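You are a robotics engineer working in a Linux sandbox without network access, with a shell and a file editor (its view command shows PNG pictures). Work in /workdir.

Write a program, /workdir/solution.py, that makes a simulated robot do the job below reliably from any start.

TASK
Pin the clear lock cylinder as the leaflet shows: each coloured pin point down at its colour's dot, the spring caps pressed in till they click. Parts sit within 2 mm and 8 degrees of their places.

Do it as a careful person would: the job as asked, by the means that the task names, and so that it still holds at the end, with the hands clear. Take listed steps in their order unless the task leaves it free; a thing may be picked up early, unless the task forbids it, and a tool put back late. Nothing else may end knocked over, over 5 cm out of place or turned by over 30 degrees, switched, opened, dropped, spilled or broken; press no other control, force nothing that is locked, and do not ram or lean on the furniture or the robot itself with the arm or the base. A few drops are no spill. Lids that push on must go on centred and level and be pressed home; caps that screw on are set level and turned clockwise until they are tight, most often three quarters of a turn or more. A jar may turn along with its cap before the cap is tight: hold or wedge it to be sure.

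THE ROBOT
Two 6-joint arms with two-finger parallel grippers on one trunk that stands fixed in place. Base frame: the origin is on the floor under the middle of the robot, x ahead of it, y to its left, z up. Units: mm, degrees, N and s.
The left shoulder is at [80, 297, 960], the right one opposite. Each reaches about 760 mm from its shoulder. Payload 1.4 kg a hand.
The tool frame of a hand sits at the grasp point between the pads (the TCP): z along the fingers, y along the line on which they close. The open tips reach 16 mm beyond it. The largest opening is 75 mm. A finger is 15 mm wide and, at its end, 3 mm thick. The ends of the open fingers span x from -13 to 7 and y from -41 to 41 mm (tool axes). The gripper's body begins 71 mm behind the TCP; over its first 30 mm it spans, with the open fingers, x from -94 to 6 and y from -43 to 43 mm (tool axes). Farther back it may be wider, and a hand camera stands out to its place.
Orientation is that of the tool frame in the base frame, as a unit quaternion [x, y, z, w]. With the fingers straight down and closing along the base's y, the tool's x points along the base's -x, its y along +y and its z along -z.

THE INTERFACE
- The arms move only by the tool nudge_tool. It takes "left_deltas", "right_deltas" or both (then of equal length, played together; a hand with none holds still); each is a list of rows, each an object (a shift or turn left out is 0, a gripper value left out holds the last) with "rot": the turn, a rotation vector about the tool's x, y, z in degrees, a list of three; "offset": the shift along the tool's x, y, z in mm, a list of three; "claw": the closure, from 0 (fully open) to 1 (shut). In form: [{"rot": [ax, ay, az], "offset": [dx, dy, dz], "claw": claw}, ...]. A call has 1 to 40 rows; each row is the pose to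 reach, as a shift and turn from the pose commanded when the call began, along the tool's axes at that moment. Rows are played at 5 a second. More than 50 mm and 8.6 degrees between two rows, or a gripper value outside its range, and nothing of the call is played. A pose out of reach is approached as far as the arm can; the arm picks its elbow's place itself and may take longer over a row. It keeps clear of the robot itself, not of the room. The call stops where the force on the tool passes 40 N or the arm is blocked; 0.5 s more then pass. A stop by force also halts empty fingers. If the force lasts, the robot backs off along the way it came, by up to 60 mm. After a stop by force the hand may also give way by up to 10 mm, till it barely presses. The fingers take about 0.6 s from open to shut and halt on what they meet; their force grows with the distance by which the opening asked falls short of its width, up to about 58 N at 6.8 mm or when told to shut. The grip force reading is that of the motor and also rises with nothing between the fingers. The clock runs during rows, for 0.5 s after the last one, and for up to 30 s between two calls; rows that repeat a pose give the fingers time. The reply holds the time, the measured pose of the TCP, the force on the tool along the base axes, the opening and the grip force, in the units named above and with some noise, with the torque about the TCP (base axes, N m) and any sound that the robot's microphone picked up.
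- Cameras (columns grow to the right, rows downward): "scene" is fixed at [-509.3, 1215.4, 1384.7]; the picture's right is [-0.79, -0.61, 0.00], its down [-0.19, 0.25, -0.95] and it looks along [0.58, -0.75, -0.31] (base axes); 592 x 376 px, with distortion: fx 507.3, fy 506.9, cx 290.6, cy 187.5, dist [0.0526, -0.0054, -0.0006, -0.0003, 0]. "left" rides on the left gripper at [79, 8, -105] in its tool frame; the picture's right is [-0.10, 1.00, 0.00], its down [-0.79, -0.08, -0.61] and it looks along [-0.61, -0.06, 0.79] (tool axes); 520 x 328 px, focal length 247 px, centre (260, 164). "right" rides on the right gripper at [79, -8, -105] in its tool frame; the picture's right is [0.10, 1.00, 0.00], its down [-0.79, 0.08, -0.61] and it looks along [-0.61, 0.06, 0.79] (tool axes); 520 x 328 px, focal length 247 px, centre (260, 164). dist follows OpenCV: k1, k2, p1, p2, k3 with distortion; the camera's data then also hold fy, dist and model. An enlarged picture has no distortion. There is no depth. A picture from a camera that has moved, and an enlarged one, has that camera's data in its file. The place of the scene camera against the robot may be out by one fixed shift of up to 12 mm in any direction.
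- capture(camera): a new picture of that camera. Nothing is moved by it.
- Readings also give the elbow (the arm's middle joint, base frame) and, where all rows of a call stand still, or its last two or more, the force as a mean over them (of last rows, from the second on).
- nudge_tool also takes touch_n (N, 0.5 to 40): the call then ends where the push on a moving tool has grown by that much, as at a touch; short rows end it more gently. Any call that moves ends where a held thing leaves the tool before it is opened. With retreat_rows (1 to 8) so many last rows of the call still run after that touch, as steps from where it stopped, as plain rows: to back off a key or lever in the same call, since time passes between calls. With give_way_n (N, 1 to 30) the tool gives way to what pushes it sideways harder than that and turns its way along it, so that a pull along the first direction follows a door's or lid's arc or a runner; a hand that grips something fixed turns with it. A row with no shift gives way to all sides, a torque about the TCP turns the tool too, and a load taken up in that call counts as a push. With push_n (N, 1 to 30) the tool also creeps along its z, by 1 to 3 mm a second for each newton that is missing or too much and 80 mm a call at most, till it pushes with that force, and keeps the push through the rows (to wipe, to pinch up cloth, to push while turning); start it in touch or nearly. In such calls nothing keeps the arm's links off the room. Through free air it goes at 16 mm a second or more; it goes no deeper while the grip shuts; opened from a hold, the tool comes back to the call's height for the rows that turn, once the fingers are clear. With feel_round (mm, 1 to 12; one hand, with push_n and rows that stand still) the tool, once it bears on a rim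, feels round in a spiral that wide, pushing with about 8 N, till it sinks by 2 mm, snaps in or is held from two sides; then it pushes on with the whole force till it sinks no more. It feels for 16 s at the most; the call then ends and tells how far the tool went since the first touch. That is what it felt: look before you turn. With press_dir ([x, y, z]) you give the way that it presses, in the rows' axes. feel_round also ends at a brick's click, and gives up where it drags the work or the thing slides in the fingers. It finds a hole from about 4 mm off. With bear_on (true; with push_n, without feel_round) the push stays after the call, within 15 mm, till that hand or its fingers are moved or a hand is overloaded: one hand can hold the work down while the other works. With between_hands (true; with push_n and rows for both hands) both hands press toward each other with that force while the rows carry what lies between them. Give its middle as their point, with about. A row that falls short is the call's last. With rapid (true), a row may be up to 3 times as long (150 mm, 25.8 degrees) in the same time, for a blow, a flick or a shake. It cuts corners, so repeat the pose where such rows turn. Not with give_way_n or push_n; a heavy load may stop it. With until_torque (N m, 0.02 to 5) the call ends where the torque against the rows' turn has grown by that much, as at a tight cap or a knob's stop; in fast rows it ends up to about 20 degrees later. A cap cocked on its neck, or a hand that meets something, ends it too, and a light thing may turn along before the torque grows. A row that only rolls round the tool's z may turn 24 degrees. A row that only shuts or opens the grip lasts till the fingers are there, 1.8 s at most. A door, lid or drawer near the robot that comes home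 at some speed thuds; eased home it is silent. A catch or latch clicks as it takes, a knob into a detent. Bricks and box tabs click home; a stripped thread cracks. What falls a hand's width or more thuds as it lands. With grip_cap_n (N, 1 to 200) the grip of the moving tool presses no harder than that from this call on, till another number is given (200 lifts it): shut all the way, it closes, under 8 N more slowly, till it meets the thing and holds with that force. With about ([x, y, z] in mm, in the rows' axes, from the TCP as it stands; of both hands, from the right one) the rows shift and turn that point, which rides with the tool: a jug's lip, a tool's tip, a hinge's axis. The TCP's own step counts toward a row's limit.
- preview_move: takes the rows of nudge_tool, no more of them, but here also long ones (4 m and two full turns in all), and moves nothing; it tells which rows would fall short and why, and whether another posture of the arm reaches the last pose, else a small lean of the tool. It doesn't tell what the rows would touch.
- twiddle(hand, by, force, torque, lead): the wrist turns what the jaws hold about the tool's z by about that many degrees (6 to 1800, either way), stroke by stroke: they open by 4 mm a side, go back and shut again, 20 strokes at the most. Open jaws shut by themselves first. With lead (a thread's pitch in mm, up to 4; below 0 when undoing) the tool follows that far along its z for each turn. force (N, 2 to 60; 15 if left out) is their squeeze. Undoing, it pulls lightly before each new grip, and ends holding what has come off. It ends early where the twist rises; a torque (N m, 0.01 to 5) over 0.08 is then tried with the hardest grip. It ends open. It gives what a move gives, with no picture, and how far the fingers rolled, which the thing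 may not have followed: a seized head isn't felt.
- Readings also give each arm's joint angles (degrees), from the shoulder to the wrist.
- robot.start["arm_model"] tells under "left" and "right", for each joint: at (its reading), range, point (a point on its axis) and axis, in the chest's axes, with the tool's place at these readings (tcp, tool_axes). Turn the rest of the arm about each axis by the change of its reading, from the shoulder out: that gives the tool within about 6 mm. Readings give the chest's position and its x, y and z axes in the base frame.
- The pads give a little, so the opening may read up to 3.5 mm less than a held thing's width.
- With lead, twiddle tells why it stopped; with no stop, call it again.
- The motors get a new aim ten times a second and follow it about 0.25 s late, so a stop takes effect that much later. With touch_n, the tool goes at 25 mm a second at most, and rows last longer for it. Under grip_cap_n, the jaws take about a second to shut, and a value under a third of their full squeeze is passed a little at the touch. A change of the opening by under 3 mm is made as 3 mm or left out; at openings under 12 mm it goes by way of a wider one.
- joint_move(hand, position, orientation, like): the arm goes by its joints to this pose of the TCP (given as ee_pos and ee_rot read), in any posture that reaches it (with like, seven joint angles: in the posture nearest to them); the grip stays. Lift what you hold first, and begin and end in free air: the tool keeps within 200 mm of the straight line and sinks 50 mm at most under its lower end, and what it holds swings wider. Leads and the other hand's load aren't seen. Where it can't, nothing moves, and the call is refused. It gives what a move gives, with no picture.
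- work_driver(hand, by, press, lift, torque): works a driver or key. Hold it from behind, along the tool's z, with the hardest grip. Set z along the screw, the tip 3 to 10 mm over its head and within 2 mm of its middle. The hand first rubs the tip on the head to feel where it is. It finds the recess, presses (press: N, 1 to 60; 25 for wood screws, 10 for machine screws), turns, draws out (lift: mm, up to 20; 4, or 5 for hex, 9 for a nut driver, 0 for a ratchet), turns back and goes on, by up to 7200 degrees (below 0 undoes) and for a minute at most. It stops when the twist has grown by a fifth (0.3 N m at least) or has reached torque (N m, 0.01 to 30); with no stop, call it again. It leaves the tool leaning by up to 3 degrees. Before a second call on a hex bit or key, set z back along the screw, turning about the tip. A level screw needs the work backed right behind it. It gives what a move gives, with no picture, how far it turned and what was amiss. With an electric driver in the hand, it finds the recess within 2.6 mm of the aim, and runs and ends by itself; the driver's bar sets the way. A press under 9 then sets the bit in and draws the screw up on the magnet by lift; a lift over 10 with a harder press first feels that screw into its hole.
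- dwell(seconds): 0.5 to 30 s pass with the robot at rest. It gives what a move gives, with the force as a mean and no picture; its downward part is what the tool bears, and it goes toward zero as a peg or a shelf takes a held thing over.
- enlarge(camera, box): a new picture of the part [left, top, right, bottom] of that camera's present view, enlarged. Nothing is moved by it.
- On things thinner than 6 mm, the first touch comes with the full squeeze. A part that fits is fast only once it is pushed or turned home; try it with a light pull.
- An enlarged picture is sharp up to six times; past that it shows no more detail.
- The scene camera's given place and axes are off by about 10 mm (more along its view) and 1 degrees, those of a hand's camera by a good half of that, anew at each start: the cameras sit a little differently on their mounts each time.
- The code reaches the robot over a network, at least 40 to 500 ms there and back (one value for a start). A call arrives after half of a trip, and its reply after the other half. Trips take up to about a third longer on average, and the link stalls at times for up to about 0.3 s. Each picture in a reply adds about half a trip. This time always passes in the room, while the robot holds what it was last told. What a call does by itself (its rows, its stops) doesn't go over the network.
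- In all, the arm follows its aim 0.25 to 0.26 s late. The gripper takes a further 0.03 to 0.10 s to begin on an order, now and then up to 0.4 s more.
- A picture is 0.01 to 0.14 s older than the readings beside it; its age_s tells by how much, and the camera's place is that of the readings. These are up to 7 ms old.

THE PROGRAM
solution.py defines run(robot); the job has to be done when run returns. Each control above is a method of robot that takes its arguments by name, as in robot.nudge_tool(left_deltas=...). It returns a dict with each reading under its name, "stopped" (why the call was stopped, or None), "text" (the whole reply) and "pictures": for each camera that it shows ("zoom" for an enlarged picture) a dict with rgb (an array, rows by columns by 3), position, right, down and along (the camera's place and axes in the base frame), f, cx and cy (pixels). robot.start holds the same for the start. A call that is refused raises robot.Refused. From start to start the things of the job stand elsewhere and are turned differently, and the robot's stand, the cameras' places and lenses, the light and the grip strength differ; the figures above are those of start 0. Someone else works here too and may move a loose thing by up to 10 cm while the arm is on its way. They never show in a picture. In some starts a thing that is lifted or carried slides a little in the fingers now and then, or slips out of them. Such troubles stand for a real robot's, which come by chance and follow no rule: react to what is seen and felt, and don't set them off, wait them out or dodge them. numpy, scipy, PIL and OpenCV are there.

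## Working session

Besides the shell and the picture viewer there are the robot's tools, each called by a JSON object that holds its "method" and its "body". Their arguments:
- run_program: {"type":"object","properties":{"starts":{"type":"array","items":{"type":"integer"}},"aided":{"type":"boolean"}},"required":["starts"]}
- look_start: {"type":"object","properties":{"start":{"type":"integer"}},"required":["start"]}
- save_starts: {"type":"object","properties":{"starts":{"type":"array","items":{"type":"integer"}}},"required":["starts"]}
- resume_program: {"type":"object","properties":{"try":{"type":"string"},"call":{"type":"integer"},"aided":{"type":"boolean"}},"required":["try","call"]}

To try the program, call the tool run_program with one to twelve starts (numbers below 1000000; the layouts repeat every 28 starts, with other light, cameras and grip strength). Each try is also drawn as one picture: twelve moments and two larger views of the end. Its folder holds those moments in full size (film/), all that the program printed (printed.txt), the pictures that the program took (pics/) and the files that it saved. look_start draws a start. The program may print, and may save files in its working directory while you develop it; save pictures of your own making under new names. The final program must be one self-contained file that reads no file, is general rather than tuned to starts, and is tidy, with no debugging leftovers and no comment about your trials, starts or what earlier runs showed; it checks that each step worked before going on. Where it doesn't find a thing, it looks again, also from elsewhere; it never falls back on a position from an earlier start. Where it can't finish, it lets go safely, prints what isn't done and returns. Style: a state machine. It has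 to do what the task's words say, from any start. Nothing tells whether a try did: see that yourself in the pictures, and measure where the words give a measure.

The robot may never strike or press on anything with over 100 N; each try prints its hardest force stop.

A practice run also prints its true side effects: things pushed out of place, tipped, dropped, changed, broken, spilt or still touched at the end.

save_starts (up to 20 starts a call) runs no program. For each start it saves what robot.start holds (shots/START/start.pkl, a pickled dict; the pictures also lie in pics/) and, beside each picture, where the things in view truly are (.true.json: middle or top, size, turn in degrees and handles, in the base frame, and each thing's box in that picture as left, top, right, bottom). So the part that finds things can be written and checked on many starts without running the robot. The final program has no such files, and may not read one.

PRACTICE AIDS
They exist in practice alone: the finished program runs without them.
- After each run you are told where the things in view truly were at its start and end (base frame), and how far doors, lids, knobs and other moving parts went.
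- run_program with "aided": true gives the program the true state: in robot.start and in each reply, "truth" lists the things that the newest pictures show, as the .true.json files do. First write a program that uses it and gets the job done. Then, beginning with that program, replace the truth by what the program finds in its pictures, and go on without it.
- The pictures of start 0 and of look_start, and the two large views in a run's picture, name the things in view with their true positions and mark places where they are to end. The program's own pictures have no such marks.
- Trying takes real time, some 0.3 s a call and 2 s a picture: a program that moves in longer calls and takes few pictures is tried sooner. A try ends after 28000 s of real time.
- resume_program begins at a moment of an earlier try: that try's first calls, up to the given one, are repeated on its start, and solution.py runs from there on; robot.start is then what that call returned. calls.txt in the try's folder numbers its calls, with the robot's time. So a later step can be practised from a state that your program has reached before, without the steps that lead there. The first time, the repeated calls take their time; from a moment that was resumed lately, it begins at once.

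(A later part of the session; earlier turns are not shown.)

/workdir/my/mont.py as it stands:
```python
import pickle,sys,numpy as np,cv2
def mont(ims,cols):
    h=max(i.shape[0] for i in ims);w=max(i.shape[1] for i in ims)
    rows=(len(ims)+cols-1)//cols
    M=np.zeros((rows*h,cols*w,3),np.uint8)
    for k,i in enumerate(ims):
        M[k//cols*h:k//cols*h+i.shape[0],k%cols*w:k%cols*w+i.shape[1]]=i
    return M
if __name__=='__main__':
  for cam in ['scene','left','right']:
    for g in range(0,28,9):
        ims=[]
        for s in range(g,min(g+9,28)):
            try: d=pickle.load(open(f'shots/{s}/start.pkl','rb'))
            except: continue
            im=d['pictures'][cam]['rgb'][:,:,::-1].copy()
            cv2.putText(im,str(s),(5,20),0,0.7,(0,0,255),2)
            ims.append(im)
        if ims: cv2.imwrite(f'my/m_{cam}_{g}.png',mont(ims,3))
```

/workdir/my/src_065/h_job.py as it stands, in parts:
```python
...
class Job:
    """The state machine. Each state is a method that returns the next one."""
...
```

```bash
cd /workdir; cat src/b_edges.py; cat src/dev.py; cat my/b.sh my/s.sh ex/full.py
```

```text
# ---------------------------------------------------------------- pictures and edge fitting


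class View:
    """One picture, with the camera's pose and the pixels that the hand hides."""

    def __init__(self, picture, camera=None, hidden=()):
        self.rgb = picture['rgb']
        self.f = picture['f']
        self.centre = np.array([picture['cx'], picture['cy']]) - .5
        self.size = np.array(self.rgb.shape[1::-1])
        self.camera = camera
        self.free = np.ones(self.rgb.shape[:2], np.uint8)
        self.hide(hidden)

    def hide(self, bodies):
        for body in bodies:
            hull = cv2.convexHull(np.clip(self.pixels(body), -2e4, 2e4).astype(np.int32))
            cv2.fillConvexPoly(self.free, hull, 0)

    @property
    def eye(self):
        return self.camera[:3, 3]

    def smooth(self):
        return cv2.GaussianBlur(self.rgb.astype(np.float32), (0, 0), .8)

    def pixels(self, local):
        return local[..., :2] / np.maximum(local[..., 2:], 1) * self.f + self.centre

    def project(self, points):
        return self.pixels((np.asarray(points) - self.eye) @ self.camera[:3, :3])

    def ray(self, pixel):
        flat = (np.asarray(pixel, float) - self.centre) / self.f
        return unit(np.concatenate([flat, np.ones_like(flat[..., :1])], -1) @ self.camera[:3, :3].T)

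    def at_height(self, pixel, z):
        ray = self.ray(pixel)
        return self.eye + ray * ((z - self.eye[2]) / np.minimum(ray[..., 2], -1e-3))[..., None]

    def scale(self, point):
        """Pixels to the millimetre at a point."""
        return self.f / np.maximum((np.asarray(point) - self.eye) @ self.camera[:3, 2], 1)

    def shows(self, pixel, margin=3):
        inside = ((pixel > margin) & (pixel < self.size - 1 - margin)).all(-1)
        index = np.clip(pixel, 0, self.size - 1).astype(int)
        return inside & (self.free[index[..., 1], index[..., 0]] > 0)


def joined(upper, lower):
    """Two pictures put together with their exposures matched, rows and columns swapped."""
    gain = np.sqrt(np.median((upper[-2:] + 1.) / (lower[:2] + 1.)))
    whole = np.clip(np.vstack([upper / gain, lower * gain]), 0, 255).astype(np.uint8)
    return np.ascontiguousarray(whole.swapaxes(0, 1))


def sample(image, pixels):
    pixels = np.asarray(pixels, np.float32)
    flat = pixels.reshape(-1, 2)
    padded = np.resize(flat, (len(flat) // 512 + 1, 512, 2))
    values = cv2.remap(image, padded, None, cv2.INTER_LINEAR, borderMode=cv2.BORDER_REPLICATE)
    values = values.reshape(-1, *image.shape[2:])[:len(flat)]
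    return values.reshape(*pixels.shape[:-1], *image.shape[2:])


def behind(points, eye, boxes):
    """Which points a box (low corner, high corner) hides from the eye."""
    boxes = np.asarray(boxes, float)
    way = (eye - points)[:, None] + 1e-9
    a = (boxes[:, :3] + .3 - points[:, None]) / way
    b = (boxes[:, 3:] - .3 - points[:, None]) / way
    near, far = np.minimum(a, b).max(2), np.maximum(a, b).min(2)
    return ((near < far) & (far > 0) & (near < 1)).any(1)


def behind_rods(points, eye, rods):
    """Which points a rod (middle, axis, half length, radius) hides from the eye."""
    if not len(rods):
        return np.zeros(len(points), bool)
    middle, axis, half, radius = map(np.array, zip(*rods))
    start, way = eye - middle, points - eye
    level, climb = (start * axis).sum(1), way @ axis.T + 1e-9
    a = (way**2).sum(1)[:, None] - climb**2
    b = way @ start.T - climb * level
    root = np.sqrt(np.maximum(b**2 - a * ((start**2).sum(1) - level**2 - radius**2), 0))
    ends = (-half - level) / climb, (half - level) / climb
    near = np.maximum((-b - root) / a, np.minimum(*ends))
    far = np.minimum((root - b) / a, np.maximum(*ends))
    return ((near < far) & (far > 0) & (near < 1)).any(1)


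class Edges:
    """Points on a model's edges: place, tangent, brighter side and the two faces' normals."""

    def __init__(self):
        self.rows = np.zeros((0, 5, 3))

    def add(self, points, tangents, faces, bright=(0, 0, 0)):
        new = np.stack(np.broadcast_arrays(points, unit(tangents), bright, faces[0], faces[-1]), 1)
        self.rows = np.concatenate([self.rows, new])

    def line(self, a, b, count, faces, bright=(0, 0, 0)):
        points = np.linspace(a, b, count + 2)[1:-1]
        self.add(points, np.subtract(b, a), faces, bright)

    def circle(self, middle, radius, normal, count, outside=0):
        a = np.arange(count)[:, None] * 2 * np.pi / count
        u = unit(np.cross(normal, (.3, .5, .8)))
        out = np.cos(a) * u + np.sin(a) * np.cross(normal, u)
        self.add(middle + radius * out, np.cross(normal, out), [normal], outside * out)

    def box(self, box, spacing, outside=0, uprights=0):
        x0, y0, _, x1, y1, z = box
        corners, sides = [(x0, y0), (x1, y0), (x1, y1), (x0, y1)], [-EY, EX, EY, -EX]
        for i in range(4):
            a, b = np.array([*corners[i], z]), np.array([*corners[i - 3], z])
            self.line(a, b, max(1, int(norm(a - b) / spacing)), [EZ, sides[i]], outside * sides[i])
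            if uprights:
                self.line([*corners[i], MAT_Z + 5], a, uprights, [sides[i - 1], sides[i]])

    def facing(self, eye):
        toward = eye - self.rows[:, :1]
        return self.rows[((toward * self.rows[:, 3:]).sum(2) > 0).any(1), :3]


def screened(points, eye, boxes=(*HOLDER_BLOCKS, RACK_BLOCK, *POSTS)):
    """Which points the lock or the board's fixtures hide from the eye."""
    housing = PLINTH, TOWER, block(LOCK_X, 40, 28, 63, 76)
    return behind(points, eye, boxes) | behind(Lock.from_kit(points), Lock.from_kit(eye), housing)


def board_edges():
    edges = Edges()
    edges.box((BOARD[0] + 2, BOARD[2] + 2, 0, BOARD[1] - 2, BOARD[3] - 2, MAT_Z), 12, 1)
    for box in HOLDER_BLOCKS:
        edges.box(box, 8, -1)
    for box in [RACK_BLOCK, *POSTS]:
        edges.box(box, 8, -1, 3)
    for x, y in HOLDERS:
        edges.circle((x, y, HOLDER_Z), 6.3, EZ, 10, 1)
    for x, y in RACK:
        edges.circle((x, y, RACK_Z), 6.2, EZ, 8, 1)
    return edges


def lock_edges():
    edges = Edges()
    edges.box(PLINTH, 12)
    edges.box(TOWER, 6)
    for y in CHAMBERS:
        edges.circle((DOT_X, y, DOT_Z), 5, EZ, 12, -1)
        edges.circle((LOCK_X, y, LOCK_TOP), 6.45, EZ, 12)
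    arc = np.radians(np.arange(5, 65, 9))[:, None]
    for x, side in ((TOWER[0], -EX), (TOWER[3], EX)):
        edges.line((x, LOCK_FRONT, LOCK_TOP - 2), (x, LOCK_BACK, LOCK_TOP - 2), 20, [side])
        out = np.cos(arc) * side + np.sin(arc) * EZ
        for y, end in ((LOCK_FRONT, -EY), (LOCK_BACK, EY)):
            foot, top = np.array([x, y, 92]), np.array([x, y, LOCK_TOP])
            edges.line(foot, top, 7, [end, side])
            edges.line(foot - 1.6 * end, top - 1.6 * end, 7, [-end, side])
            edges.add((LOCK_X, y, BORE_Z) + 34 * out, np.cross(EY, out), [end, out])
            edges.line((LOCK_X, y, 23) + 34 * side, (LOCK_X, y, BORE_Z) + 34 * side, 6, [end])
    for y, end in ((LOCK_FRONT, -EY), (LOCK_BACK, EY)):
        edges.circle((LOCK_X, y, BORE_Z), BORE_R, end, 24)
    return edges


BOARD_EDGES, LOCK_EDGES = board_edges(), lock_edges()


class Trace:
    """A rigid model's edges in one view. place(x) takes them into the camera's frame."""

    STEP = .5

    def __init__(self, view, image, rows, place, x):
        self.view, self.place = view, place
        frame = place(x)
        at = view.pixels(apply(frame, rows[:, 0]))
        seen = view.shows(at)
        rows, self.at = rows[seen], at[seen]
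        self.points = rows[:, 0]
        along = unit(view.pixels(apply(frame, rows[:, 0] + .1 * rows[:, 1])) - self.at)
        self.across, self.along = along[:, ::-1] * (1, -1), along
        bright = view.pixels(apply(frame, rows[:, 0] + .1 * rows[:, 2])) - self.at
        self.sign = np.sign((bright * self.across).sum(1)) * rows[:, 2].any(1)
        self.slopes = np.stack([self.offsets(x + .01 * e) / .01 for e in np.eye(len(x))], 1)
        self.image = image

    def offsets(self, x):
        moved = self.view.pixels(apply(self.place(x), self.points))
        return ((moved - self.at) * self.across).sum(1)

    def contrast(self, reach):
        """Edge strength across each point, from -reach to reach pixels."""
        steps = np.arange(-reach - self.STEP, reach + 1.1 * self.STEP, self.STEP)
        line = self.at[:, None] + self.across[:, None] * steps[:, None]
        values = sum(sample(self.image, line + k * self.along[:, None]) for k in (-1.2, 0, 1.2)) / 3
        strength = norm(values[:, 2:] - values[:, :-2])
        rising = values[:, 2:].max(2) - values[:, :-2].max(2)
        return strength * np.where(rising * self.sign[:, None] < 0, .1, 1)


def best_guess(contrast, slopes, spread, reach, draws=500):
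    """Searches the prior for the step that lays most points on edges."""
    rng = np.random.default_rng(0)
    ridge = np.maximum(contrast - .7 * cv2.blur(contrast, (17, 1)), 0)
    reward = (ridge / (ridge + 5)).astype(np.float32)
    pick = rng.permutation(len(slopes))[:260]
    reward, slopes = reward[pick], slopes[pick]
    root, rows = np.linalg.cholesky(spread), np.arange(len(pick))
    best = np.zeros((1, len(spread)))
    for width in (1, .5, .25, .12):
        tries = best[rng.integers(len(best), size=draws)]
        tries = np.vstack([best, tries + width * rng.normal(size=tries.shape)])
        blurred = cv2.GaussianBlur(reward, (0, 1), max(1, width * reach * .3), sigmaY=.1)
        index = np.rint((tries @ root.T @ slopes.T + reach) / Trace.STEP).astype(int)
        within = (index >= 0) & (index < reward.shape[1])
        score = (blurred[rows, np.clip(index, 0, reward.shape[1] - 1)] * within).mean(1)
        best = tries[np.argsort(.002 * (tries**2).sum(1) - score)[:12]]
    return root @ best[0]


def nearest_edges(contrast, reach):
    """For each point the offset of its edge and how much that edge counts."""
    steps = np.arange(contrast.shape[1]) * Trace.STEP - reach
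    left, middle, right = contrast[:, :-2], contrast[:, 1:-1], contrast[:, 2:]
    merit = np.sqrt(middle) * (middle >= left) * (middle > right) * np.exp(-(steps[1:-1] / reach)**2)
    rows, peak = np.arange(len(contrast)), merit.argmax(1)
    a, b, c = left[rows, peak], middle[rows, peak], right[rows, peak]
    fine = np.clip(.5 * (a - c) / np.minimum(a - 2 * b + c, -1e-6), -1, 1)
    return steps[peak + 1] + Trace.STEP * fine, np.clip((b - 3) / 10, 0, 1) * (merit.max(1) > 0)


def fit_edges(views, outline, place, spread, search=True, slack=.7):
    """Fits a model to edges in the views.

    x is the model's unknown step, with prior covariance spread; place(x, view) is the model's
    pose in the view's camera and outline(eye, x, view) its edges as seen from there.
    Returns x, the information that the pictures gave, and the share of points on edges.
    """
    x, images = np.zeros(len(spread)), [view.smooth() for view in views]

    def trace():
        traces = [Trace(view, image, outline(inv(place(x, view))[:3, 3], x, view),
                        lambda step, view=view: place(step, view), x)
                  for view, image in zip(views, images)]
        return traces, np.concatenate([t.slopes for t in traces])

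    traces, slopes = trace()
    if len(slopes) < 12:
        return x, np.zeros_like(spread), 0.
    doubt = np.percentile(np.sqrt((slopes @ spread * slopes).sum(1)), 80)
    if search and doubt > .8:
        reach = int(np.clip(3 * doubt, 3, 30))
        x = best_guess(np.concatenate([t.contrast(reach) for t in traces]), slopes, spread, reach)
    for reach in (4, 3, 2, 2):
        traces, slopes = trace()
        if len(slopes) < 12:
            return x, np.zeros_like(spread), 0.
        miss, trust = nearest_edges(np.concatenate([t.contrast(reach) for t in traces]), reach)
        step = np.zeros_like(x)
        for _ in range(3):
            left = miss - slopes @ step
            weight = trust / (1 + (left / (.5 * reach * slack))**2)**2 / slack**2
            information = slopes.T @ (slopes * weight[:, None])
            step = np.linalg.solve(information + inv(spread),
                                   slopes.T @ (weight * miss) - inv(spread) @ x)
        x = x + step
    return x, information, float(np.mean(np.sqrt(trust) * (np.abs(left) < 1.2 * slack)))


def fit_camera(views, camera, spread, rods=(), slip=.3):
    """Corrects a camera's pose by those edges of board and lock that the rods don't hide.

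    The lock may have slid by about slip mm. Returns what fit_edges does, and the lock's frame.
    """
    of_lock = [copy.copy(view) for view in views]

    def model(x, view):
        return Lock.slid(*x[6:]) if view in of_lock else pose()

    def place(x, view):
        return inv(camera @ twist(x[:6])) @ model(x, view)

    def outline(eye, x, view):
        rows = (LOCK_EDGES if view in of_lock else BOARD_EDGES).facing(eye)
        rows = rows[view.shows(view.pixels(apply(place(x, view), rows[:, 0])))]
        points, eye = apply(model(x, view), rows[:, 0]), apply(model(x, view), eye)
        return rows[~screened(points, eye) & ~behind_rods(points, eye, rods)]

    sliding = np.diag([slip, slip, slip / 2])**2
    x, both, share = fit_edges(views + of_lock, outline, place, block_diag(spread, sliding))
    information = both[:6, :6] - both[:6, 6:] @ np.linalg.solve(both[6:, 6:] + inv(sliding), both[6:, :6])
    return x[:6], information, share, Lock.slid(*x[6:])


def round_spots(view):
    """Small ellipses in a picture: column, row, long diameter, and whether dark inside."""
    value = cv2.resize(view.smooth().max(2), None, fx=2, fy=2, interpolation=cv2.INTER_CUBIC)
    found = []
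    for level in range(50, 240, 18):
        contours, nesting = cv2.findContours((value > level).astype(np.uint8), cv2.RETR_CCOMP,
                                             cv2.CHAIN_APPROX_NONE)
        for k, contour in enumerate(contours):
            if not 18 < len(contour) < 200:
                continue
            middle, axes, slant = cv2.fitEllipse(contour)
            if not 4 < min(axes) > max(axes) / 4:
                continue
            radii = norm((contour[:, 0] - middle) @ turn([0, 0, slant])[:2, :2] * 2 / axes)
            if np.abs(radii - 1).max() * min(axes) < 2.4:
                found.append((*(np.array(middle) - .5) / 2, max(axes) / 2, nesting[0, k, 3] >= 0))
    found, spots = np.array(found).reshape(-1, 4), []
    while len(found):
        same = norm(found[:, :2] - found[0, :2]) < 2
        if same.sum() > 1:
            spots.append(np.median(found[same], 0))
        found = found[~same]
    return np.array(spots).reshape(-1, 4)


MARKS = np.array([(x, y, HOLDER_Z) for x, y in HOLDERS] + [(x, y, RACK_Z) for x, y in RACK]
                 + [(DOT_X, y, DOT_Z) for y in CHAMBERS], float)
MARK_IS_HOLE = MARKS[:, 0] != DOT_X


def find_kit(view):
    """The camera's pose from the kit's holes and dots, given only its rough height and slope."""
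    spots, guesses = round_spots(view), {}
    alike = (spots[:, 3:] == MARK_IS_HOLE)
    loose = np.diag(1 / np.array([30, 30, 30, 4, 4, 4.])**2)
    for spot, mark in zip(*np.nonzero(alike)):
        start = shifted(view.camera, MARKS[mark] - view.at_height(spots[spot, :2], MARKS[mark, 2]))
        if not 7 < spots[spot, 2] * apply(inv(start), MARKS[mark])[2] / view.f < 18:
            continue
        x = np.zeros(6)
        for reach in (8, 8, 6, 4, 2):
            at, *moved = [view.pixels(apply(inv(start @ twist(x + .01 * e)), MARKS))
                          for e in np.eye(7, 6, -1)]
            i, j = np.nonzero(alike & (norm(spots[:, None, :2] - at) < reach))
            if len(i) < 3:
                break
            slopes = ((np.stack(moved, -1) - at[..., None]) / .01)[j].reshape(-1, 6)
            x = x + np.linalg.solve(slopes.T @ slopes + loose,
                                    slopes.T @ (spots[i, :2] - at[j]).ravel() - loose @ x)
        if len(i) >= 7:
            guesses[tuple(i), tuple(j)] = start @ twist(x)
    best, best_share = None, .45
    for pairs in sorted(guesses, key=lambda pairs: -len(pairs[0]))[:4]:
        x, _, share, _ = fit_camera([view], guesses[pairs], np.diag([2, 2, 2, .4, .4, .4])**2)
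        if share > best_share:
            best, best_share = guesses[pairs] @ twist(x), share
    return best
# ---- development harness (not part of the final program)
import sys as _sys, pickle as _pk, time as _tm, os as _os, traceback as _tb
np.set_printoptions(precision=2,suppress=True,linewidth=220)
cv2.setNumThreads(1)
class Rec:
    def __init__(s,robot):
        s._r=robot;s.start=robot.start;s.Refused=robot.Refused;s.n=0;s.truth=robot.start.get('truth');s._f=open('log.pk','wb');s.t=0;s.views=[];s.TR={};s._v=open('views.pk','wb')
        _pk.dump(('start',{},robot.start),s._f)
    def __getattr__(s,name):
        if name.startswith('_'): raise AttributeError(name)
        def f(**k):
            s.n+=1
            try: r=getattr(s._r,name)(**k)
            except s.Refused as e: print('#%d REFUSED'%s.n,name,e);raise
            s.truth=r.get('truth',s.truth);s.t=r.get('time',s.t)
            for t in r.get('truth') or []: s.TR[t['name'],tuple(t['centre'])]=dict(t,n=s.n)
            _pk.dump((name,k,{**r,'pictures':{}}),s._f)
            if name!='preview_move' and (r['stopped'] or 'short by' in r['text']): print('#%d STOP'%s.n,r['stopped'],[l for l in r['text'].split('\n') if 'short' in l])
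            for l in r['text'].split('\n'):
                if 'sound' in l or 'heard' in l: print('#%d'%s.n,l)
            return r
        return f
def dev(main):
    def run(robot):
        out=_sys.stdout;_sys.stdout=open('out.txt','w',buffering=1);t=_tm.time();global R;R=Rec(robot)
        try: main(R)
        except Exception: _tb.print_exc(file=_sys.stdout);print('CRASH',_tb.format_exc()[-80:],file=out)
        while R.views: _flush()
        print('calls',R.n,'real %.0f cpu %.0f'%(_tm.time()-t,_tm.process_time()));R._f.close();_sys.stdout=out
    return run
def D(*a): print('#%d'%R.n,*[round(float(x),2) if isinstance(x,(float,np.floating)) else x for x in a])
def save(name,obj): _pk.dump(obj,open(name+'.pkl','wb'))
def vd(v): return dict(v.__dict__)
def _st(a): return {k:(vd(v) if k=='wide' else (v.kind,v.frame) if k=='held' and v else v) for k,v in a.__dict__.items() if k not in('robot','other')}
def ckpt(name,arms,extra=None): save('ck_'+name,([_st(a) for a in arms],extra,R.n));D('CKPT',name)
def restore(path):
    st,extra,R.n=_pk.load(open(path,'rb'));arms=[]
    for d in st:
        a=Arm.__new__(Arm);a.__dict__.update(d);a.robot=R;w=View.__new__(View);w.__dict__.update(d['wide']);a.wide=w;a.__dict__.pop('droop',None);a.held=None if d['held'] is None else Part(*d['held']);a.note(a.reply);arms.append(a)
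    arms[0].other,arms[1].other=arms[::-1]
    return arms,extra
def draw(name,views,parts):
    ims=[]
    for v in views:
        im=v.rgb[:,:,::-1].copy()
        for p in parts:
            P=apply(p.frame,p.edges(apply(inv(p.frame),v.eye))[:,0]);px=v.project(P)
            for q in px[v.shows(px)]: cv2.circle(im,tuple(np.rint(q*16).astype(int).tolist()),10,(0,255,0),-1,cv2.LINE_AA,4)
        ims.append(im[::-1,::-1])
    cv2.imwrite('d_%03d_%s.jpg'%(R.n,name),np.hstack(ims))
_vo=Arm.view_of
def _view_of(self,picture):
    v=_vo(self,picture);R.views.append((R.n,self.name,self.gap,v))
    while len(R.views)>8: _flush()
    return v
def _flush():
    n,name,gap,v=R.views.pop(0);d=vd(v);d.update(n=n,arm=name,gap=gap,rgb=cv2.imencode('.png',v.rgb,[cv2.IMWRITE_PNG_COMPRESSION,1])[1],free=cv2.imencode('.png',v.free)[1]);_pk.dump(d,R._v);R._v.flush()
Arm.view_of=_view_of
_fc=fit_camera;_M=[0]
def fit_camera(*a,**k):
    r=_fc(*a,**k);_M[0]=r[2];return r
_loc=Arm.locate
def _locate(self,*a,**k):
    b=self.tool();ok=_loc(self,*a,**k);D('  loc',self.name,'OK' if ok else 'FAIL',_M[0],-self.miss(b,(0,0,10))[:3].round(1),'lock',np.r_[(Lock.to_kit(LOCK_MIDDLE)-LOCK_MIDDLE)[:2],turn_of(Lock.frame)[2]].round(1));return ok
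Arm.locate=_locate
# ---- job logging and checkpoints
import io as _io
class _P(_pk.Pickler):
    def persistent_id(s,o):
        if isinstance(o,Rec): return 'R'
        if isinstance(o,type) and globals().get(o.__name__) is o and o.__name__ in('Arm','View','Part','Site','Grip','Stand','Plan','Job'): return o.__name__
class _U(_pk.Unpickler):
    def persistent_load(s,i): return globals().get(i)
def jload(path):
    j,n,name,Lock.frame=_U(open(path,'rb')).load()
    return j,n,name
def resume(d,n):
    import glob
    j,R.n,name=jload(sorted(glob.glob('/workdir/runs/%s/ck/%04d_*'%(d,n)))[0]);D('RESUMED',d,name);return j,getattr(j,name)
def _pd(p): return '%s(%.1f,%.1f,%.1f %s)'%(p.kind,*p.middle,'h%d t%d'%(heading(p.axis),angle(p.axis,EZ)) if p.small else turn_of(p.frame[:3,:3]@ALONG_BORE.T).round(1))
def _state(name):
    f=getattr(Job,name)
    def g(self):
        _os.makedirs('ck',exist_ok=True);R.k=R.__dict__.get('k',0)+1
        with open('ck/%04d_%03d_%s'%(R.n,R.k,name),'wb') as o: _P(o).dump((self,R.n,name,Lock.frame))
        D('==',name,'t=%.0f'%R.t);r=f(self)
        if name in('choose','rescue') and r==self.approach:
            p=self.plan;D('PLAN',_pd(self.part),p.arm.name,p.site.name,p.site.hole,'cost',p.cost,p.grip.cost,p.pick.cost,'w',p.grip.width,p.pick.gap,'z',p.grip.frame[:3,2].round(2),p.arm.solve(p.pick.tool).round())
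        if name=='survey': D('LOOSE',dict(self.missing()),' '.join(map(_pd,self.loose)))
        if name=='read_dots': D(self.dots)
        return r
    g.__name__=name;setattr(Job,name,g)
for _n in 'swing wake survey read_dots rescue choose approach grasp carry lay_down slide_in push_home check_seat drop_in press inspect recover finish straighten tamp shove'.split():
    if hasattr(Job,_n): _state(_n)
_bf=best_fit
def best_fit(part,fit,guesses,good):
    S=[]
    def f(*a):
        r=fit(*a);S.append(r[1]);return r
    p,sh=_bf(part,f,guesses,good);D('  fit',sh,'(%.2f %d)'%(S[0],len(S)),_pd(p),'d',(p.middle-part.middle).round(1),turn_of(inv(part.frame)@p.frame).round(1));return p,sh
_sil=seen_in_lock
def seen_in_lock(part,views):
    f=Part.fit;S=[]
    def g(*a,**k):
        r=f(*a,**k);S.append(r);return r
    Part.fit=g;r=_sil(part,views);Part.fit=f;D('  inlock',r,S[0][1],_pd(S[0][0]));return r
_cf=confirm
def confirm(part,views,rods):
    p=_cf(part,views,rods);draw('pre_'+part.kind+('' if p else '_FAIL'),views,[p or part])
    if p and p.small: D('  discord',discord(views,p.kind,p.middle[None],p.axis))
    return p
_fh=fit_in_hand
def fit_in_hand(held,tool,views,*a):
    p=_fh(held,tool,views,*a);draw('hand_'+held.kind+('' if p else '_FAIL'),views,[Part(held.kind,tool@(p or held).frame)]);return p
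def _mv(name):
    f=getattr(Arm,name)
    def g(self,*a,**k):
        r=f(self,*a,**k)
        if self.knows_fingers:
            if self.held: p=self.load();w=('tip',p.tip.round(1),(np.degrees(p.axis[:2]) if p.small else turn_of(p.frame[:3,:3]@ALONG_BORE.T)).round(1))
            else: w=('pad',apply(self.tool(),(0,0,12)).round(1))
            if name in('trim','glide') and not self.held: w+=('miss',self.miss(a[0],(0,0,12)).round(1))
            D('   ',name,*w,'F',self.reply[self.name+'_ft_force'],'gap',self.gap)
        return r
    setattr(Arm,name,g)
for _n in('glide','trim','lean','grip'): _mv(_n)
_dc=dot_colours
def dot_colours(v):
    r=_dc(v);D('dots',r);return r
_fl=find_leaflet
def find_leaflet(v):
    r=_fl(v);D('leaflet',None if r is None else (r[:2,3],turn_of(r)[2].round()));return r
_sel=select
def select(c,wanted,known,least):
    r=_sel(c,wanted,known,least);D('SELECT',dict(wanted),least,' '.join('%s%d'%(p.kind[:3],100*s) for s,p in sorted(c,key=lambda e:-e[0]) if p in r));return r
#!/bin/bash
# b.sh ex/file.py ... : builds a development solution.py
cd /workdir
( for f in src/[a-h]_*.py src/dev.py "$@"; do cat $f; echo; echo; done ) > solution.py && python3 -m py_compile solution.py
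#!/bin/bash
for d in /workdir/runs/$1_start*; do echo "== $(basename $d) $(tail -1 $d/out.txt)"; awk '/^#[0-9]+/{n=$1} /Setback|Not done|pinned|STOP|REFUSED|Error|heard: [^s]/{print n, substr($0,1,150)}' $d/out.txt; done
@dev
def run(robot):
    j=Job(robot);j.run(j.wake)
```

```bash
cd /workdir; cat > ex/short.py <<'EOF'
MOST_TIME = 700
@dev
def run(robot):
    j=Job(robot);j.run(j.wake)
EOF
my/b.sh ex/short.py
```

```text
(no output)
```

{"method": "run_program", "body": {"starts": [3046]}}

```text
start 3046: the program ran to its end; ended at 729 s after 384 calls; force stops 0; side effects: none; picture: runs/066_start3046/film.png
truly, at the start (base frame, mm): cylinder core middle [489.0, -408.0, 777.0], turned -156.0 degrees; giant key middle [582.0, -331.0, 780.0], turned -90.0 degrees; green key pin middle [344.0, 24.0, 763.0], turned -87.0 degrees; driver pin middle [534.0, 171.0, 761.0], turned 170.0 degrees; purple key pin middle [440.0, 35.0, 768.0], turned -90.0 degrees; driver pin middle [498.0, 55.0, 761.0], turned 55.0 degrees; orange key pin middle [480.0, 206.0, 754.0], turned 34.0 degrees; driver pin middle [525.0, 35.0, 761.0], turned -90.0 degrees; red key pin middle [387.0, 239.0, 750.0], turned -127.0 degrees; driver pin middle [570.0, 219.0, 750.0], turned -91.0 degrees; yellow key pin middle [355.0, 127.0, 762.0], turned 112.0 degrees; driver pin middle [611.0, 50.0, 761.0], turned 165.0 degrees; blue key pin middle [469.0, 65.0, 766.0], turned 145.0 degrees; driver pin middle [583.0, 35.0, 761.0], turned -90.0 degrees; spring cap middle [420.0, -3.0, 758.0], turned 42.0 degrees; spring cap middle [378.0, -74.0, 771.0], turned -90.0 degrees
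truly, at the end (base frame, mm): cylinder core middle [495.0, -118.0, 798.0], turned -90.0 degrees; giant key middle [494.0, -150.0, 793.0], turned -90.0 degrees; green key pin middle [495.0, -64.0, 810.0], turned -105.0 degrees; purple key pin middle [495.0, -82.0, 806.0], turned -110.0 degrees; orange key pin middle [495.0, -101.0, 809.0], turned -6.0 degrees; red key pin middle [495.0, -118.0, 813.0], turned -165.0 degrees; driver pin middle [495.0, -64.0, 833.0], turned -120.0 degrees; yellow key pin middle [495.0, -136.0, 812.0], turned 82.0 degrees; blue key pin middle [495.0, -155.0, 807.0], turned 135.0 degrees; spring cap middle [420.0, -3.0, 758.0], turned 43.0 degrees; spring cap middle [378.0, -74.0, 771.0], turned -90.0 degrees; spring cap middle [378.0, -116.0, 771.0], turned -115.0 degrees; spring cap middle [378.0, -158.0, 771.0], turned -90.0 degrees; spring cap middle [414.0, -212.0, 758.0], turned 26.0 degrees; spring cap middle [378.0, -32.0, 771.0], turned -76.0 degrees
```

```bash
cd /workdir; cp my/final_065.py solution.py; grep -v '^#[0-9]*     ' runs/066_start3046/out.txt | sed -n 1,140p | cut -c1-200; cat my/lib.py
```

```text
#0 == wake t=0
#8   loc left OK 0.9 [3.8 3.8 1. ] lock [-0.2 -0.2  0. ]
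#10   loc left OK 0.91 [5.  0.9 0.1] lock [-0.2 -0.1  0. ]
#12   loc left OK 0.89 [-2.2 -1.8  0.1] lock [-0.2 -0.2  0.1]
#14   loc left OK 0.92 [-2.8 -1.5 -3. ] lock [-0.2 -0.2  0.1]
#16   loc left OK 0.9 [ 0.1 -0.3 -0.2] lock [-0.2 -0.2  0.1]
#18   loc left OK 0.76 [-0.3  0.3 -1.9] lock [-0.2 -0.2  0. ]
#20   loc left OK 0.94 [-0.4 -0.2  0. ] lock [-0.2 -0.1  0. ]
#29   loc right OK 0.86 [ 0.3 -0.5  0.7] lock [-0.2  0.2  0. ]
#31   loc right OK 0.88 [ 3.7 -1.2 -4.9] lock [-0.1  0.2  0. ]
#33   loc right OK 0.65 [-0.4 -0.1 -1.2] lock [-0.1  0.2  0. ]
#35   loc right OK 0.77 [-0.2  0.3  0.3] lock [ 0.2  0.3 -0.1]
#37   loc right OK 0.78 [-0.2  0.2  1.2] lock [ 0.1  0.3 -0.1]
#39   loc right OK 0.82 [ 0.3 -0.5  0.4] lock [-0.2  0.   0. ]
#41   loc right OK 0.81 [ 0.7  0.1 -1.5] lock [-0.1  0.2 -0. ]
#46 == survey t=89
#51   loc left OK 0.97 [ 0.1  0.4 -0.9] lock [-0.1  0.2 -0. ]
#57   loc left OK 0.8 [-0.9  1.  -1.2] lock [ 0.4 -0.1  0.1]
#62   loc left OK 0.9 [-0.5 -1.1 -0.5] lock [ 0.2 -0.1  0.1]
#67   loc left OK 0.93 [ 0.7 -0.6 -0. ] lock [ 0.2 -0.1  0.1]
#73   loc right OK 0.75 [-0.6  0.9 -0.9] lock [ 0.2 -0.1  0.1]
#78   loc right OK 0.79 [ 0.  -0.2 -0.1] lock [ 0.2 -0.1  0.1]
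#94   loc right OK 0.85 [-0.4 -0.3 -0.6] lock [ 0.   0.1 -0. ]
#99   loc right OK 0.77 [-0.2 -0.6 -1.2] lock [ 0.   0.1 -0.1]
#104   loc right OK 0.91 [ 0.9 -0.  -0.3] lock [ 0.1  0.2 -0.1]
#109   loc right OK 0.83 [-0.5  0.2 -0. ] lock [ 0.1  0.  -0. ]
#114   loc right OK 0.88 [ 0.1 -0.7 -0.4] lock [ 0.   0.  -0.1]
#114 leaflet (array([206.,  32.]), np.float64(-8.0))
#114 SELECT {'core': 1, 'key': 1, 'driver': 6, 'cap': 6, 'red': 1, 'yellow': 1, 'green': 1, 'orange': 1, 'blue': 1, 'purple': 1} 0.2 cap56 key54 blu54 yel52 pur50 red49 gre49 dri48 cap48 dri46 dri46 d
#114 LOOSE {} cap(-122.0,-7.9,30.8 h-41 t0) cap(-121.9,76.2,30.7 h-75 t0) key(82.2,-181.6,45.0 [ 0.4 -0.2  0.1]) blue(-30.9,215.0,26.7 h87 t0) yellow(-145.2,277.1,22.3 h26 t0) purple(-60.2,185.3,28.5 
#114 == read_dots t=171
#117   loc right OK 0.92 [ 1.  -0.3 -0.1] lock [-0.1 -0.  -0.1]
#117 dots (('green', 'purple', 'orange', 'red', 'yellow', 'blue'), np.float64(0.48115577610971305))
#117 ('green', 'purple', 'orange', 'red', 'yellow', 'blue')
#117 == rescue t=206
#117 PLAN cap(-171.2,-108.9,12.6 h-129 t105) right hole 6 cost 11.9 3.8 8.0 w 16 26 z [ 0.94  0.   -0.34] [-25.  33. 146.   5.  38. 105.]
#117 == approach t=206
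#127   loc right OK 0.89 [-1.2  2.2 -0.4] lock [-0.1 -0.  -0.1]
#127   fit 0.71 (0.71 35) cap(-171.3,-109.4,12.3 h-128 t104) d [-0.1 -0.4 -0.3] [-0.7  0.8 -0. ]
#127   discord [0.02]
#127 == grasp t=222
#134 == carry t=240
#138   loc right OK 0.59 [0.4 0.2 1.5] lock [-0.  -0.  -0.1]
#139   fit 0.76 (0.76 37) cap(11.6,-0.1,16.5 h179 t110) d [-0.8 -0.1  0.3] [-0.4 -0.1 -0. ]
#139 == drop_in t=250
#149 == rescue t=274
#149 PLAN cap(-167.4,46.8,13.8 h-148 t112) right hole 8 cost 13.15 5.6 0.24 w 16 26 z [-0.91  0.   -0.42] [ 36.  25. 157. -46.  -3.   2.]
#149 == approach t=274
#152   loc right OK 0.59 [ 0.4 -0.2 -0. ] lock [-0.  -0.2 -0. ]
#152   fit 0.77 (0.77 1) cap(-168.4,47.7,13.9 h-148 t111) d [-1.   1.   0.1] [-0.6 -0.1  0. ]
#152   discord [0.09]
#152 == grasp t=278
#160 == carry t=292
#163   loc right OK 0.93 [ 1.3 -0.9  0.6] lock [-0.1  0.1 -0.1]
#164   fit 0.73 (0.73 37) cap(-11.0,-0.0,17.1 h0 t116) d [ 0.1 -0.   0.5] [0.2 0.9 0. ]
#164 == drop_in t=300
#171 == rescue t=318
#171 == choose t=318
#171 PLAN core(-11.6,-258.5,37.8 [ -1.7   0.6 -66.1]) right bore None cost 4.86 0.75 0.61 w 49.4 59.4 z [ 0.   -0.94 -0.34] [-18.  41.  96.  32.  13. -41.]
#171 == approach t=318
#175   loc right OK 0.8 [-0.4  1.   0.1] lock [-0.1  0.2 -0.1]
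#175   fit 0.84 (0.84 1) core(-10.7,-257.9,36.3 [ -1.3   1.  -66.1]) d [ 0.9  0.5 -1.5] [ 0.1  0.  -0.6]
#175 == grasp t=326
#178 == carry t=334
#180   loc right OK 0.82 [-0.7  0.2 -0.4] lock [-0.   0.2 -0. ]
#182   fit 0.88 (0.88 1) core(-32.6,-0.1,11.3 [ 116.8 -116.6  -20.7]) d [ 0.   0.5 -1. ] [-0.   0.1  0.2]
#182 == slide_in t=338
#192 == push_home t=361
#197 == check_seat t=378
#200   loc right OK 0.77 [0.4 0.2 0.6] lock [-0.1  0.   0.1]
#200   fit 0.73 (0.73 1) core(-5.0,31.5,58.3 [0.  0.4 0.1]) d [ 0.   0.2 -0.5] [ 0.   0.  -0.4]
#200 == choose t=382
#200 PLAN key(82.2,-181.6,45.0 [ 0.4 -0.2  0.1]) right bore None cost 8.51 2.25 1.88 w 63.65 73.65 z [ 0.5  -0.75 -0.43] [-22.  63.  60.  38.  38.  -7.]
#200 == approach t=382
#204   loc right OK 0.8 [ 0.2  1.2 -0.2] lock [-0.1  0.   0.1]
#204   fit 0.73 (0.73 1) key(82.7,-181.2,44.6 [-0.1 -0.7 -0.1]) d [ 0.5  0.4 -0.4] [-0.6 -0.3  0.5]
#204 == grasp t=386
#210 == carry t=398
#212   loc right OK 0.76 [0.2 0.2 0.2] lock [-0.   0.   0.1]
#214   fit 0.75 (0.75 1) key(15.5,60.0,39.1 [ -10.1 -144.1  -40.6]) d [ 1.4 -0.2  3. ] [-0.8 -0.2 -1.4]
#214 == slide_in t=401
#232 == push_home t=442
#237 == check_seat t=455
#240   loc right OK 0.79 [ 0.3  0.2 -0. ] lock [-0.2  0.1  0.1]
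#240   fit 0.48 (0.48 21) core(-5.1,31.6,58.5 [0.1 0.5 0.1]) d [ 0.1  0.3 -0.3] [ 0.1  0.  -0.5]
#240   fit 0.67 (0.67 1) key(-5.5,-0.6,58.1 [ 0.1 -0.3 -0. ]) d [-0.4  0.6 -0.7] [ 0.1 -0.1  0.3]
#240 == choose t=459
#240 PLAN blue(-30.9,215.0,26.7 h87 t0) right hole 5 cost 0.08 0.0 0.07 w 12 22 z [ 0.42  0.   -0.91] [41. 61. 58. 39.  1. -0.]
#240 == approach t=459
#243   loc right OK 0.96 [-0.1 -0.7 -0.2] lock [-0.2  0.2  0. ]
#243   fit 0.81 (0.81 1) blue(-30.9,215.1,26.6 h123 t0) d [ 0.   0.1 -0.1] [-0.1 -0.1  0. ]
#243   discord [0.01]
#243 == grasp t=465
#249 == carry t=476
#252   loc right OK 0.85 [ 0.  -0.7  0.3] lock [0.  0.3 0. ]
#253   fit 0.7 (0.70 37) blue(4.6,0.0,18.2 h-178 t155) d [-0.1  0.  -0.4] [0.5 0.4 0. ]
#253 == drop_in t=480
#261 == choose t=497
#261 PLAN yellow(-145.2,277.1,22.3 h26 t0) right hole 4 cost 2.82 0.8 0.65 w 12 22 z [ 0.42  0.   -0.91] [54. 54. 74. 31.  5. -7.]
#261 == approach t=497
#264   loc right OK 0.94 [ 0.8 -0.2 -0.1] lock [0.  0.3 0. ]
#264   fit 0.73 (0.73 1) yellow(-144.9,276.6,22.4 h31 t0) d [ 0.2 -0.4  0.1] [-0.2 -0.1 -0. ]
#264   discord [0.09]
#264 == grasp t=501
#268 == carry t=510
#271   loc right OK 0.84 [-0.2 -0.3  0.3] lock [-0.   0.4  0. ]
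#272   fit 0.71 (0.59 37) yellow(5.7,-0.4,12.7 h179 t153) d [ 2.  -0.4 -3.2] [-0.4  1.7  0. ]
#272 == drop_in t=514
#280 == choose t=530
#280 PLAN purple(-60.2,185.3,28.5 h-36 t0) right hole 1 cost 0.07 0.0 0.06 w 12 22 z [ 0.42  0.   -0.91] [40. 50. 78. 30.  2. -1.]
#280 == approach t=530
#283   loc right OK 0.93 [ 0.   0.  -0.3] lock [-0.   0.2 -0. ]
#283   fit 0.93 (0.93 1) purple(-60.2,184.8,28.4 h-58 t0) d [-0.  -0.4 -0.1] [-0.3  0.2 -0. ]
#283   discord [0.03]
#283 == grasp t=535
#286 == carry t=542
#289   loc right OK 0.84 [ 0.2 -0.4  0.1] lock [0.  0.3 0. ]
#290   fit 0.77 (0.69 37) purple(5.6,-0.1,18.6 h179 t153) d [ 0.7 -0.1 -1.1] [-0.2  1.8 -0. ]
#290 == drop_in t=545
#298 == choose t=562
#298 PLAN red(-113.0,389.1,9.5 h113 t0) left hole 3 cost 6.09 3.8 0.0 w 12 22 z [ 0.64  0.   -0.77] [-10.  20. 150. -29.   1.  -4.]
#298 == approach t=562
#302   loc left OK 0.73 [ 1.5 -0.7  0.8] lock [-0.   0.3  0. ]
#302   fit 0.74 (0.74 1) red(-112.2,388.8,9.5 h164 t0) d [ 0.8 -0.3  0.1] [-0.1 -0.1 -0. ]
#302   discord [0.06]
#302 == grasp t=571
#309 == carry t=583
#312   loc left OK 0.76 [-0.6 -1.1 -2. ] lock [-0.1  0.4  0. ]
#313   fit 0.72 (0.72 37) red(7.7,0.0,12.9 h-179 t139) d [ 1.3  0.  -2.1] [ 0.3  0.4 -0. ]
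#313 == drop_in t=588
#322 == choose t=606
#322 PLAN green(-156.0,174.0,23.7 h115 t0) right hole 0 cost 0.46 0.0 0.22 w 12 22 z [ 0.42  0.   -0.91] [ 47.  37. 105.  16.   3.  -4.]
#322 == approach t=606
#326   loc right OK 0.9 [ 0.1 -0.3 -0.5] lock [-0.   0.2  0. ]
#326   fit 0.84 (0.84 1) green(-156.1,174.0,23.7 h30 t0) d [-0. -0. -0.] [ 0.2 -0.2  0. ]
#326   discord [0.16]
#326 == grasp t=619
#330 == carry t=627
#333   loc right OK 0.85 [ 0.1 -0.6 -0.6] lock [-0.   0.3 -0. ]
#334   fit 0.61 (0.56 37) green(4.0,-0.1,15.2 h179 t154) d [ 0.4 -0.1 -0.6] [-0.2  0.8  0. ]
import sys,os,pickle,glob,json,time
sys.path.insert(0,'/workdir/my')
from mont import mont
for _f in sorted(glob.glob('/workdir/src/[a-h]_*.py')):
    exec(compile(open(_f).read(),_f,'exec'))
np.set_printoptions(precision=2,suppress=True,linewidth=220)
def mkview(d):
    v=View.__new__(View);v.__dict__.update(d);return v
def load(p): return pickle.load(open(p,'rb'))
def canvas(v,s=2): return cv2.resize(v.rgb[:,:,::-1].copy(),None,fx=s,fy=s,interpolation=cv2.INTER_CUBIC)
def dots(im,px,s=2,col=(0,255,0),r=1):
    for p in px:
        if np.abs(p).max()<1e4: cv2.circle(im,tuple(np.rint(((p+.5)*s-.5)*16).astype(int).tolist()),int(r*16),col,-1,cv2.LINE_AA,4)
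def show(ims,cols,name='a'): cv2.imwrite('/workdir/my/%s.png'%name,mont(ims,cols))
def logs(d):
    f=open(d+'/log.pk','rb');o=[]
    while True:
        try:o.append(pickle.load(f))
        except Exception:return o
def ortho(views,o,u,w,ur,wr,s=4,step=10,gam=1):
    U,W=np.meshgrid(np.arange(ur[0],ur[1],1/s),np.arange(wr[1],wr[0],-1/s));P=np.array(o)+U[...,None]*u+W[...,None]*w
    im=np.zeros((*U.shape,3),np.uint8)
    for v in views:
        px=v.project(P);m=v.shows(px,0);im[m]=sample(v.rgb,px)[m][:,::-1]
    im=(255*(im/255.)**gam).astype(np.uint8)
    for a in range(-500,500,step):
        for b in range(-500,500,step):
            if ur[0]<=a<ur[1] and wr[0]<b<=wr[1]: cv2.drawMarker(im,(int((a-ur[0])*s),int((wr[1]-b)*s)),(255,255,0),0,4)
        if ur[0]<=a<ur[1]: cv2.putText(im,str(a),(int((a-ur[0])*s)-8,10),0,.33,(255,100,0))
        if wr[0]<a<=wr[1]: cv2.putText(im,str(a),(0,int((wr[1]-a)*s)+3),0,.33,(255,100,0))
    return im
def overlay(v,parts,s=1,r=.7):
    im=canvas(v,s)
    for p in parts:
        rows=p.edges(apply(inv(p.frame),v.eye));P=apply(p.frame,rows[:,0]);P=P[~behind(P,v.eye,SCREENS)];dots(im,v.project(P),s,r=r)
    return im
def moves(d):
    Lg=logs(d);rb=type('R',(),dict(start=Lg[0][2]));A={n:Arm(rb,n) for n in('left','right')};out=dict(left=[],right=[])
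    for i,(name,k,r) in enumerate(Lg):
        if name=='joint_move': a=A[k['hand']];a.aim=a.q;a.note(r)
        if name=='nudge_tool':
            for h,a in A.items():
                if h+'_deltas' in k:
                    aims=np.array([a.aim]+[inverse(forward(a.aim)@pose(turn(w['rot']),w['offset'])) for w in k[h+'_deltas']]);q0=a.q;a.aim=aims[-1];a.note(r)
                    out[h].append(dict(n=i,aims=aims,q0=q0,q=a.q,r=r))
    return out
def getarms(path):
    st,extra,n=load(path);arms=[]
    for d in st:
        a=Arm.__new__(Arm);a.__dict__.update(d);a.wide=mkview(d['wide']);a.__dict__.pop('droop',None);a.sounds='';a.shunned=[];a.held=None if d['held'] is None else Part(*d['held']);a.note(a.reply);arms.append(a)
    arms[0].other,arms[1].other=arms[::-1]
    for a in arms: a.robot=type('R',(),dict(start=load('/workdir/shots/0/start.pkl')))
    return arms,extra
def views(d,lo=0,hi=1e9):
    f=open(d+'/views.pk','rb');o=[]
    while True:
        try:x=pickle.load(f)
        except Exception:return o
        if x['n']>hi: return o
        if x['n']>=lo: x['rgb']=cv2.imdecode(x['rgb'],1);x['free']=cv2.imdecode(x['free'],0);o.append(mkview(x))
def survey(k):
    d='/workdir/sur/%d'%k
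    c='/workdir/sur/c%d.pkl'%k
    if not os.path.exists(c):
        pickle.dump([v.__dict__ for v in views(d) if v.size[0]>1000],open(c,'wb'))
    V=[mkview(x) for x in load(c)]
    return V,truth(k)
def truth(k):
    T={}
    for t in load('/workdir/sur/%d/ck_sur.pkl'%k)[1]: T[t['name'],tuple(t['centre'])]=t
    for f in glob.glob('/workdir/shots/%d/pics/*.true.json'%k)+glob.glob('/workdir/shots/%d/*.true.json'%k):
        J=json.load(open(f));J=J if isinstance(J,list) else J.get('things',[])
        for t in J:
            if 'centre' in t and not any(t['name']==n and norm(np.subtract(c,t['centre']))<4 for n,c in T): T[t['name'],tuple(t['centre'])]=t
    T=list(T.values());key=[t for t in T if 'giant' in t['name']][0]
    o=np.array([key['centre'][0]-82,key['centre'][1]+181,740])
    kind=lambda n:{'cylinder':'core','giant':'key','spring':'cap'}.get(n.split()[0],n.split()[0])
    return [dict(t,at=np.array(t['centre'])-o,kind=kind(t['name'])) for t in T]
def crop(v,P,span=50,n=100):
    w=unit(P-v.eye);r=unit(np.cross(w,EZ) if abs(w[2])<.999 else EX);d=np.cross(w,r)
    g=(np.arange(n)-n/2+.5)*span/n;G=P+g[None,:,None]*r+g[:,None,None]*d
    return sample(v.rgb,v.project(G))[:,:,::-1].copy()
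def world(k):
    arms,_=getarms('/workdir/sur/%d/ck_sur.pkl'%k)
    P=[Part(kind,f) for s,kind,f in load('/workdir/sur/w%d.pkl'%k)]
    if k==11:
        P=[p for p in P if norm(p.middle-(-171,62,12))>5]+[Part.at('cap',(-163,58,15),unit([-.75,.5,-.41]))]
    return arms,P
class _U(pickle.Unpickler):
    def persistent_load(s,i): return globals().get(i)
def jl(run,n,name=''):
    j,n,name,Lock.frame=_U(open(sorted(glob.glob('/workdir/runs/%s/ck/%04d_*%s'%(run,n,name)))[0],'rb')).load();return j
def cks(run): return [(int(os.path.basename(f)[:4]),os.path.basename(f)[9:],f) for f in sorted(glob.glob('/workdir/runs/%s/ck/*'%run))]
def jf(f):
    j,n,name,Lock.frame=_U(open(f,'rb')).load();return j
def overlay(v,parts,s=1,r=.7):
    im=canvas(v,s)
    for p in parts:
        rows=p.edges(apply(inv(p.frame),v.eye));P=apply(p.frame,rows[:,0]);px=v.project(P[~screened(P,v.eye)]);dots(im,px[v.shows(px)],s,r=r)
    return im
```

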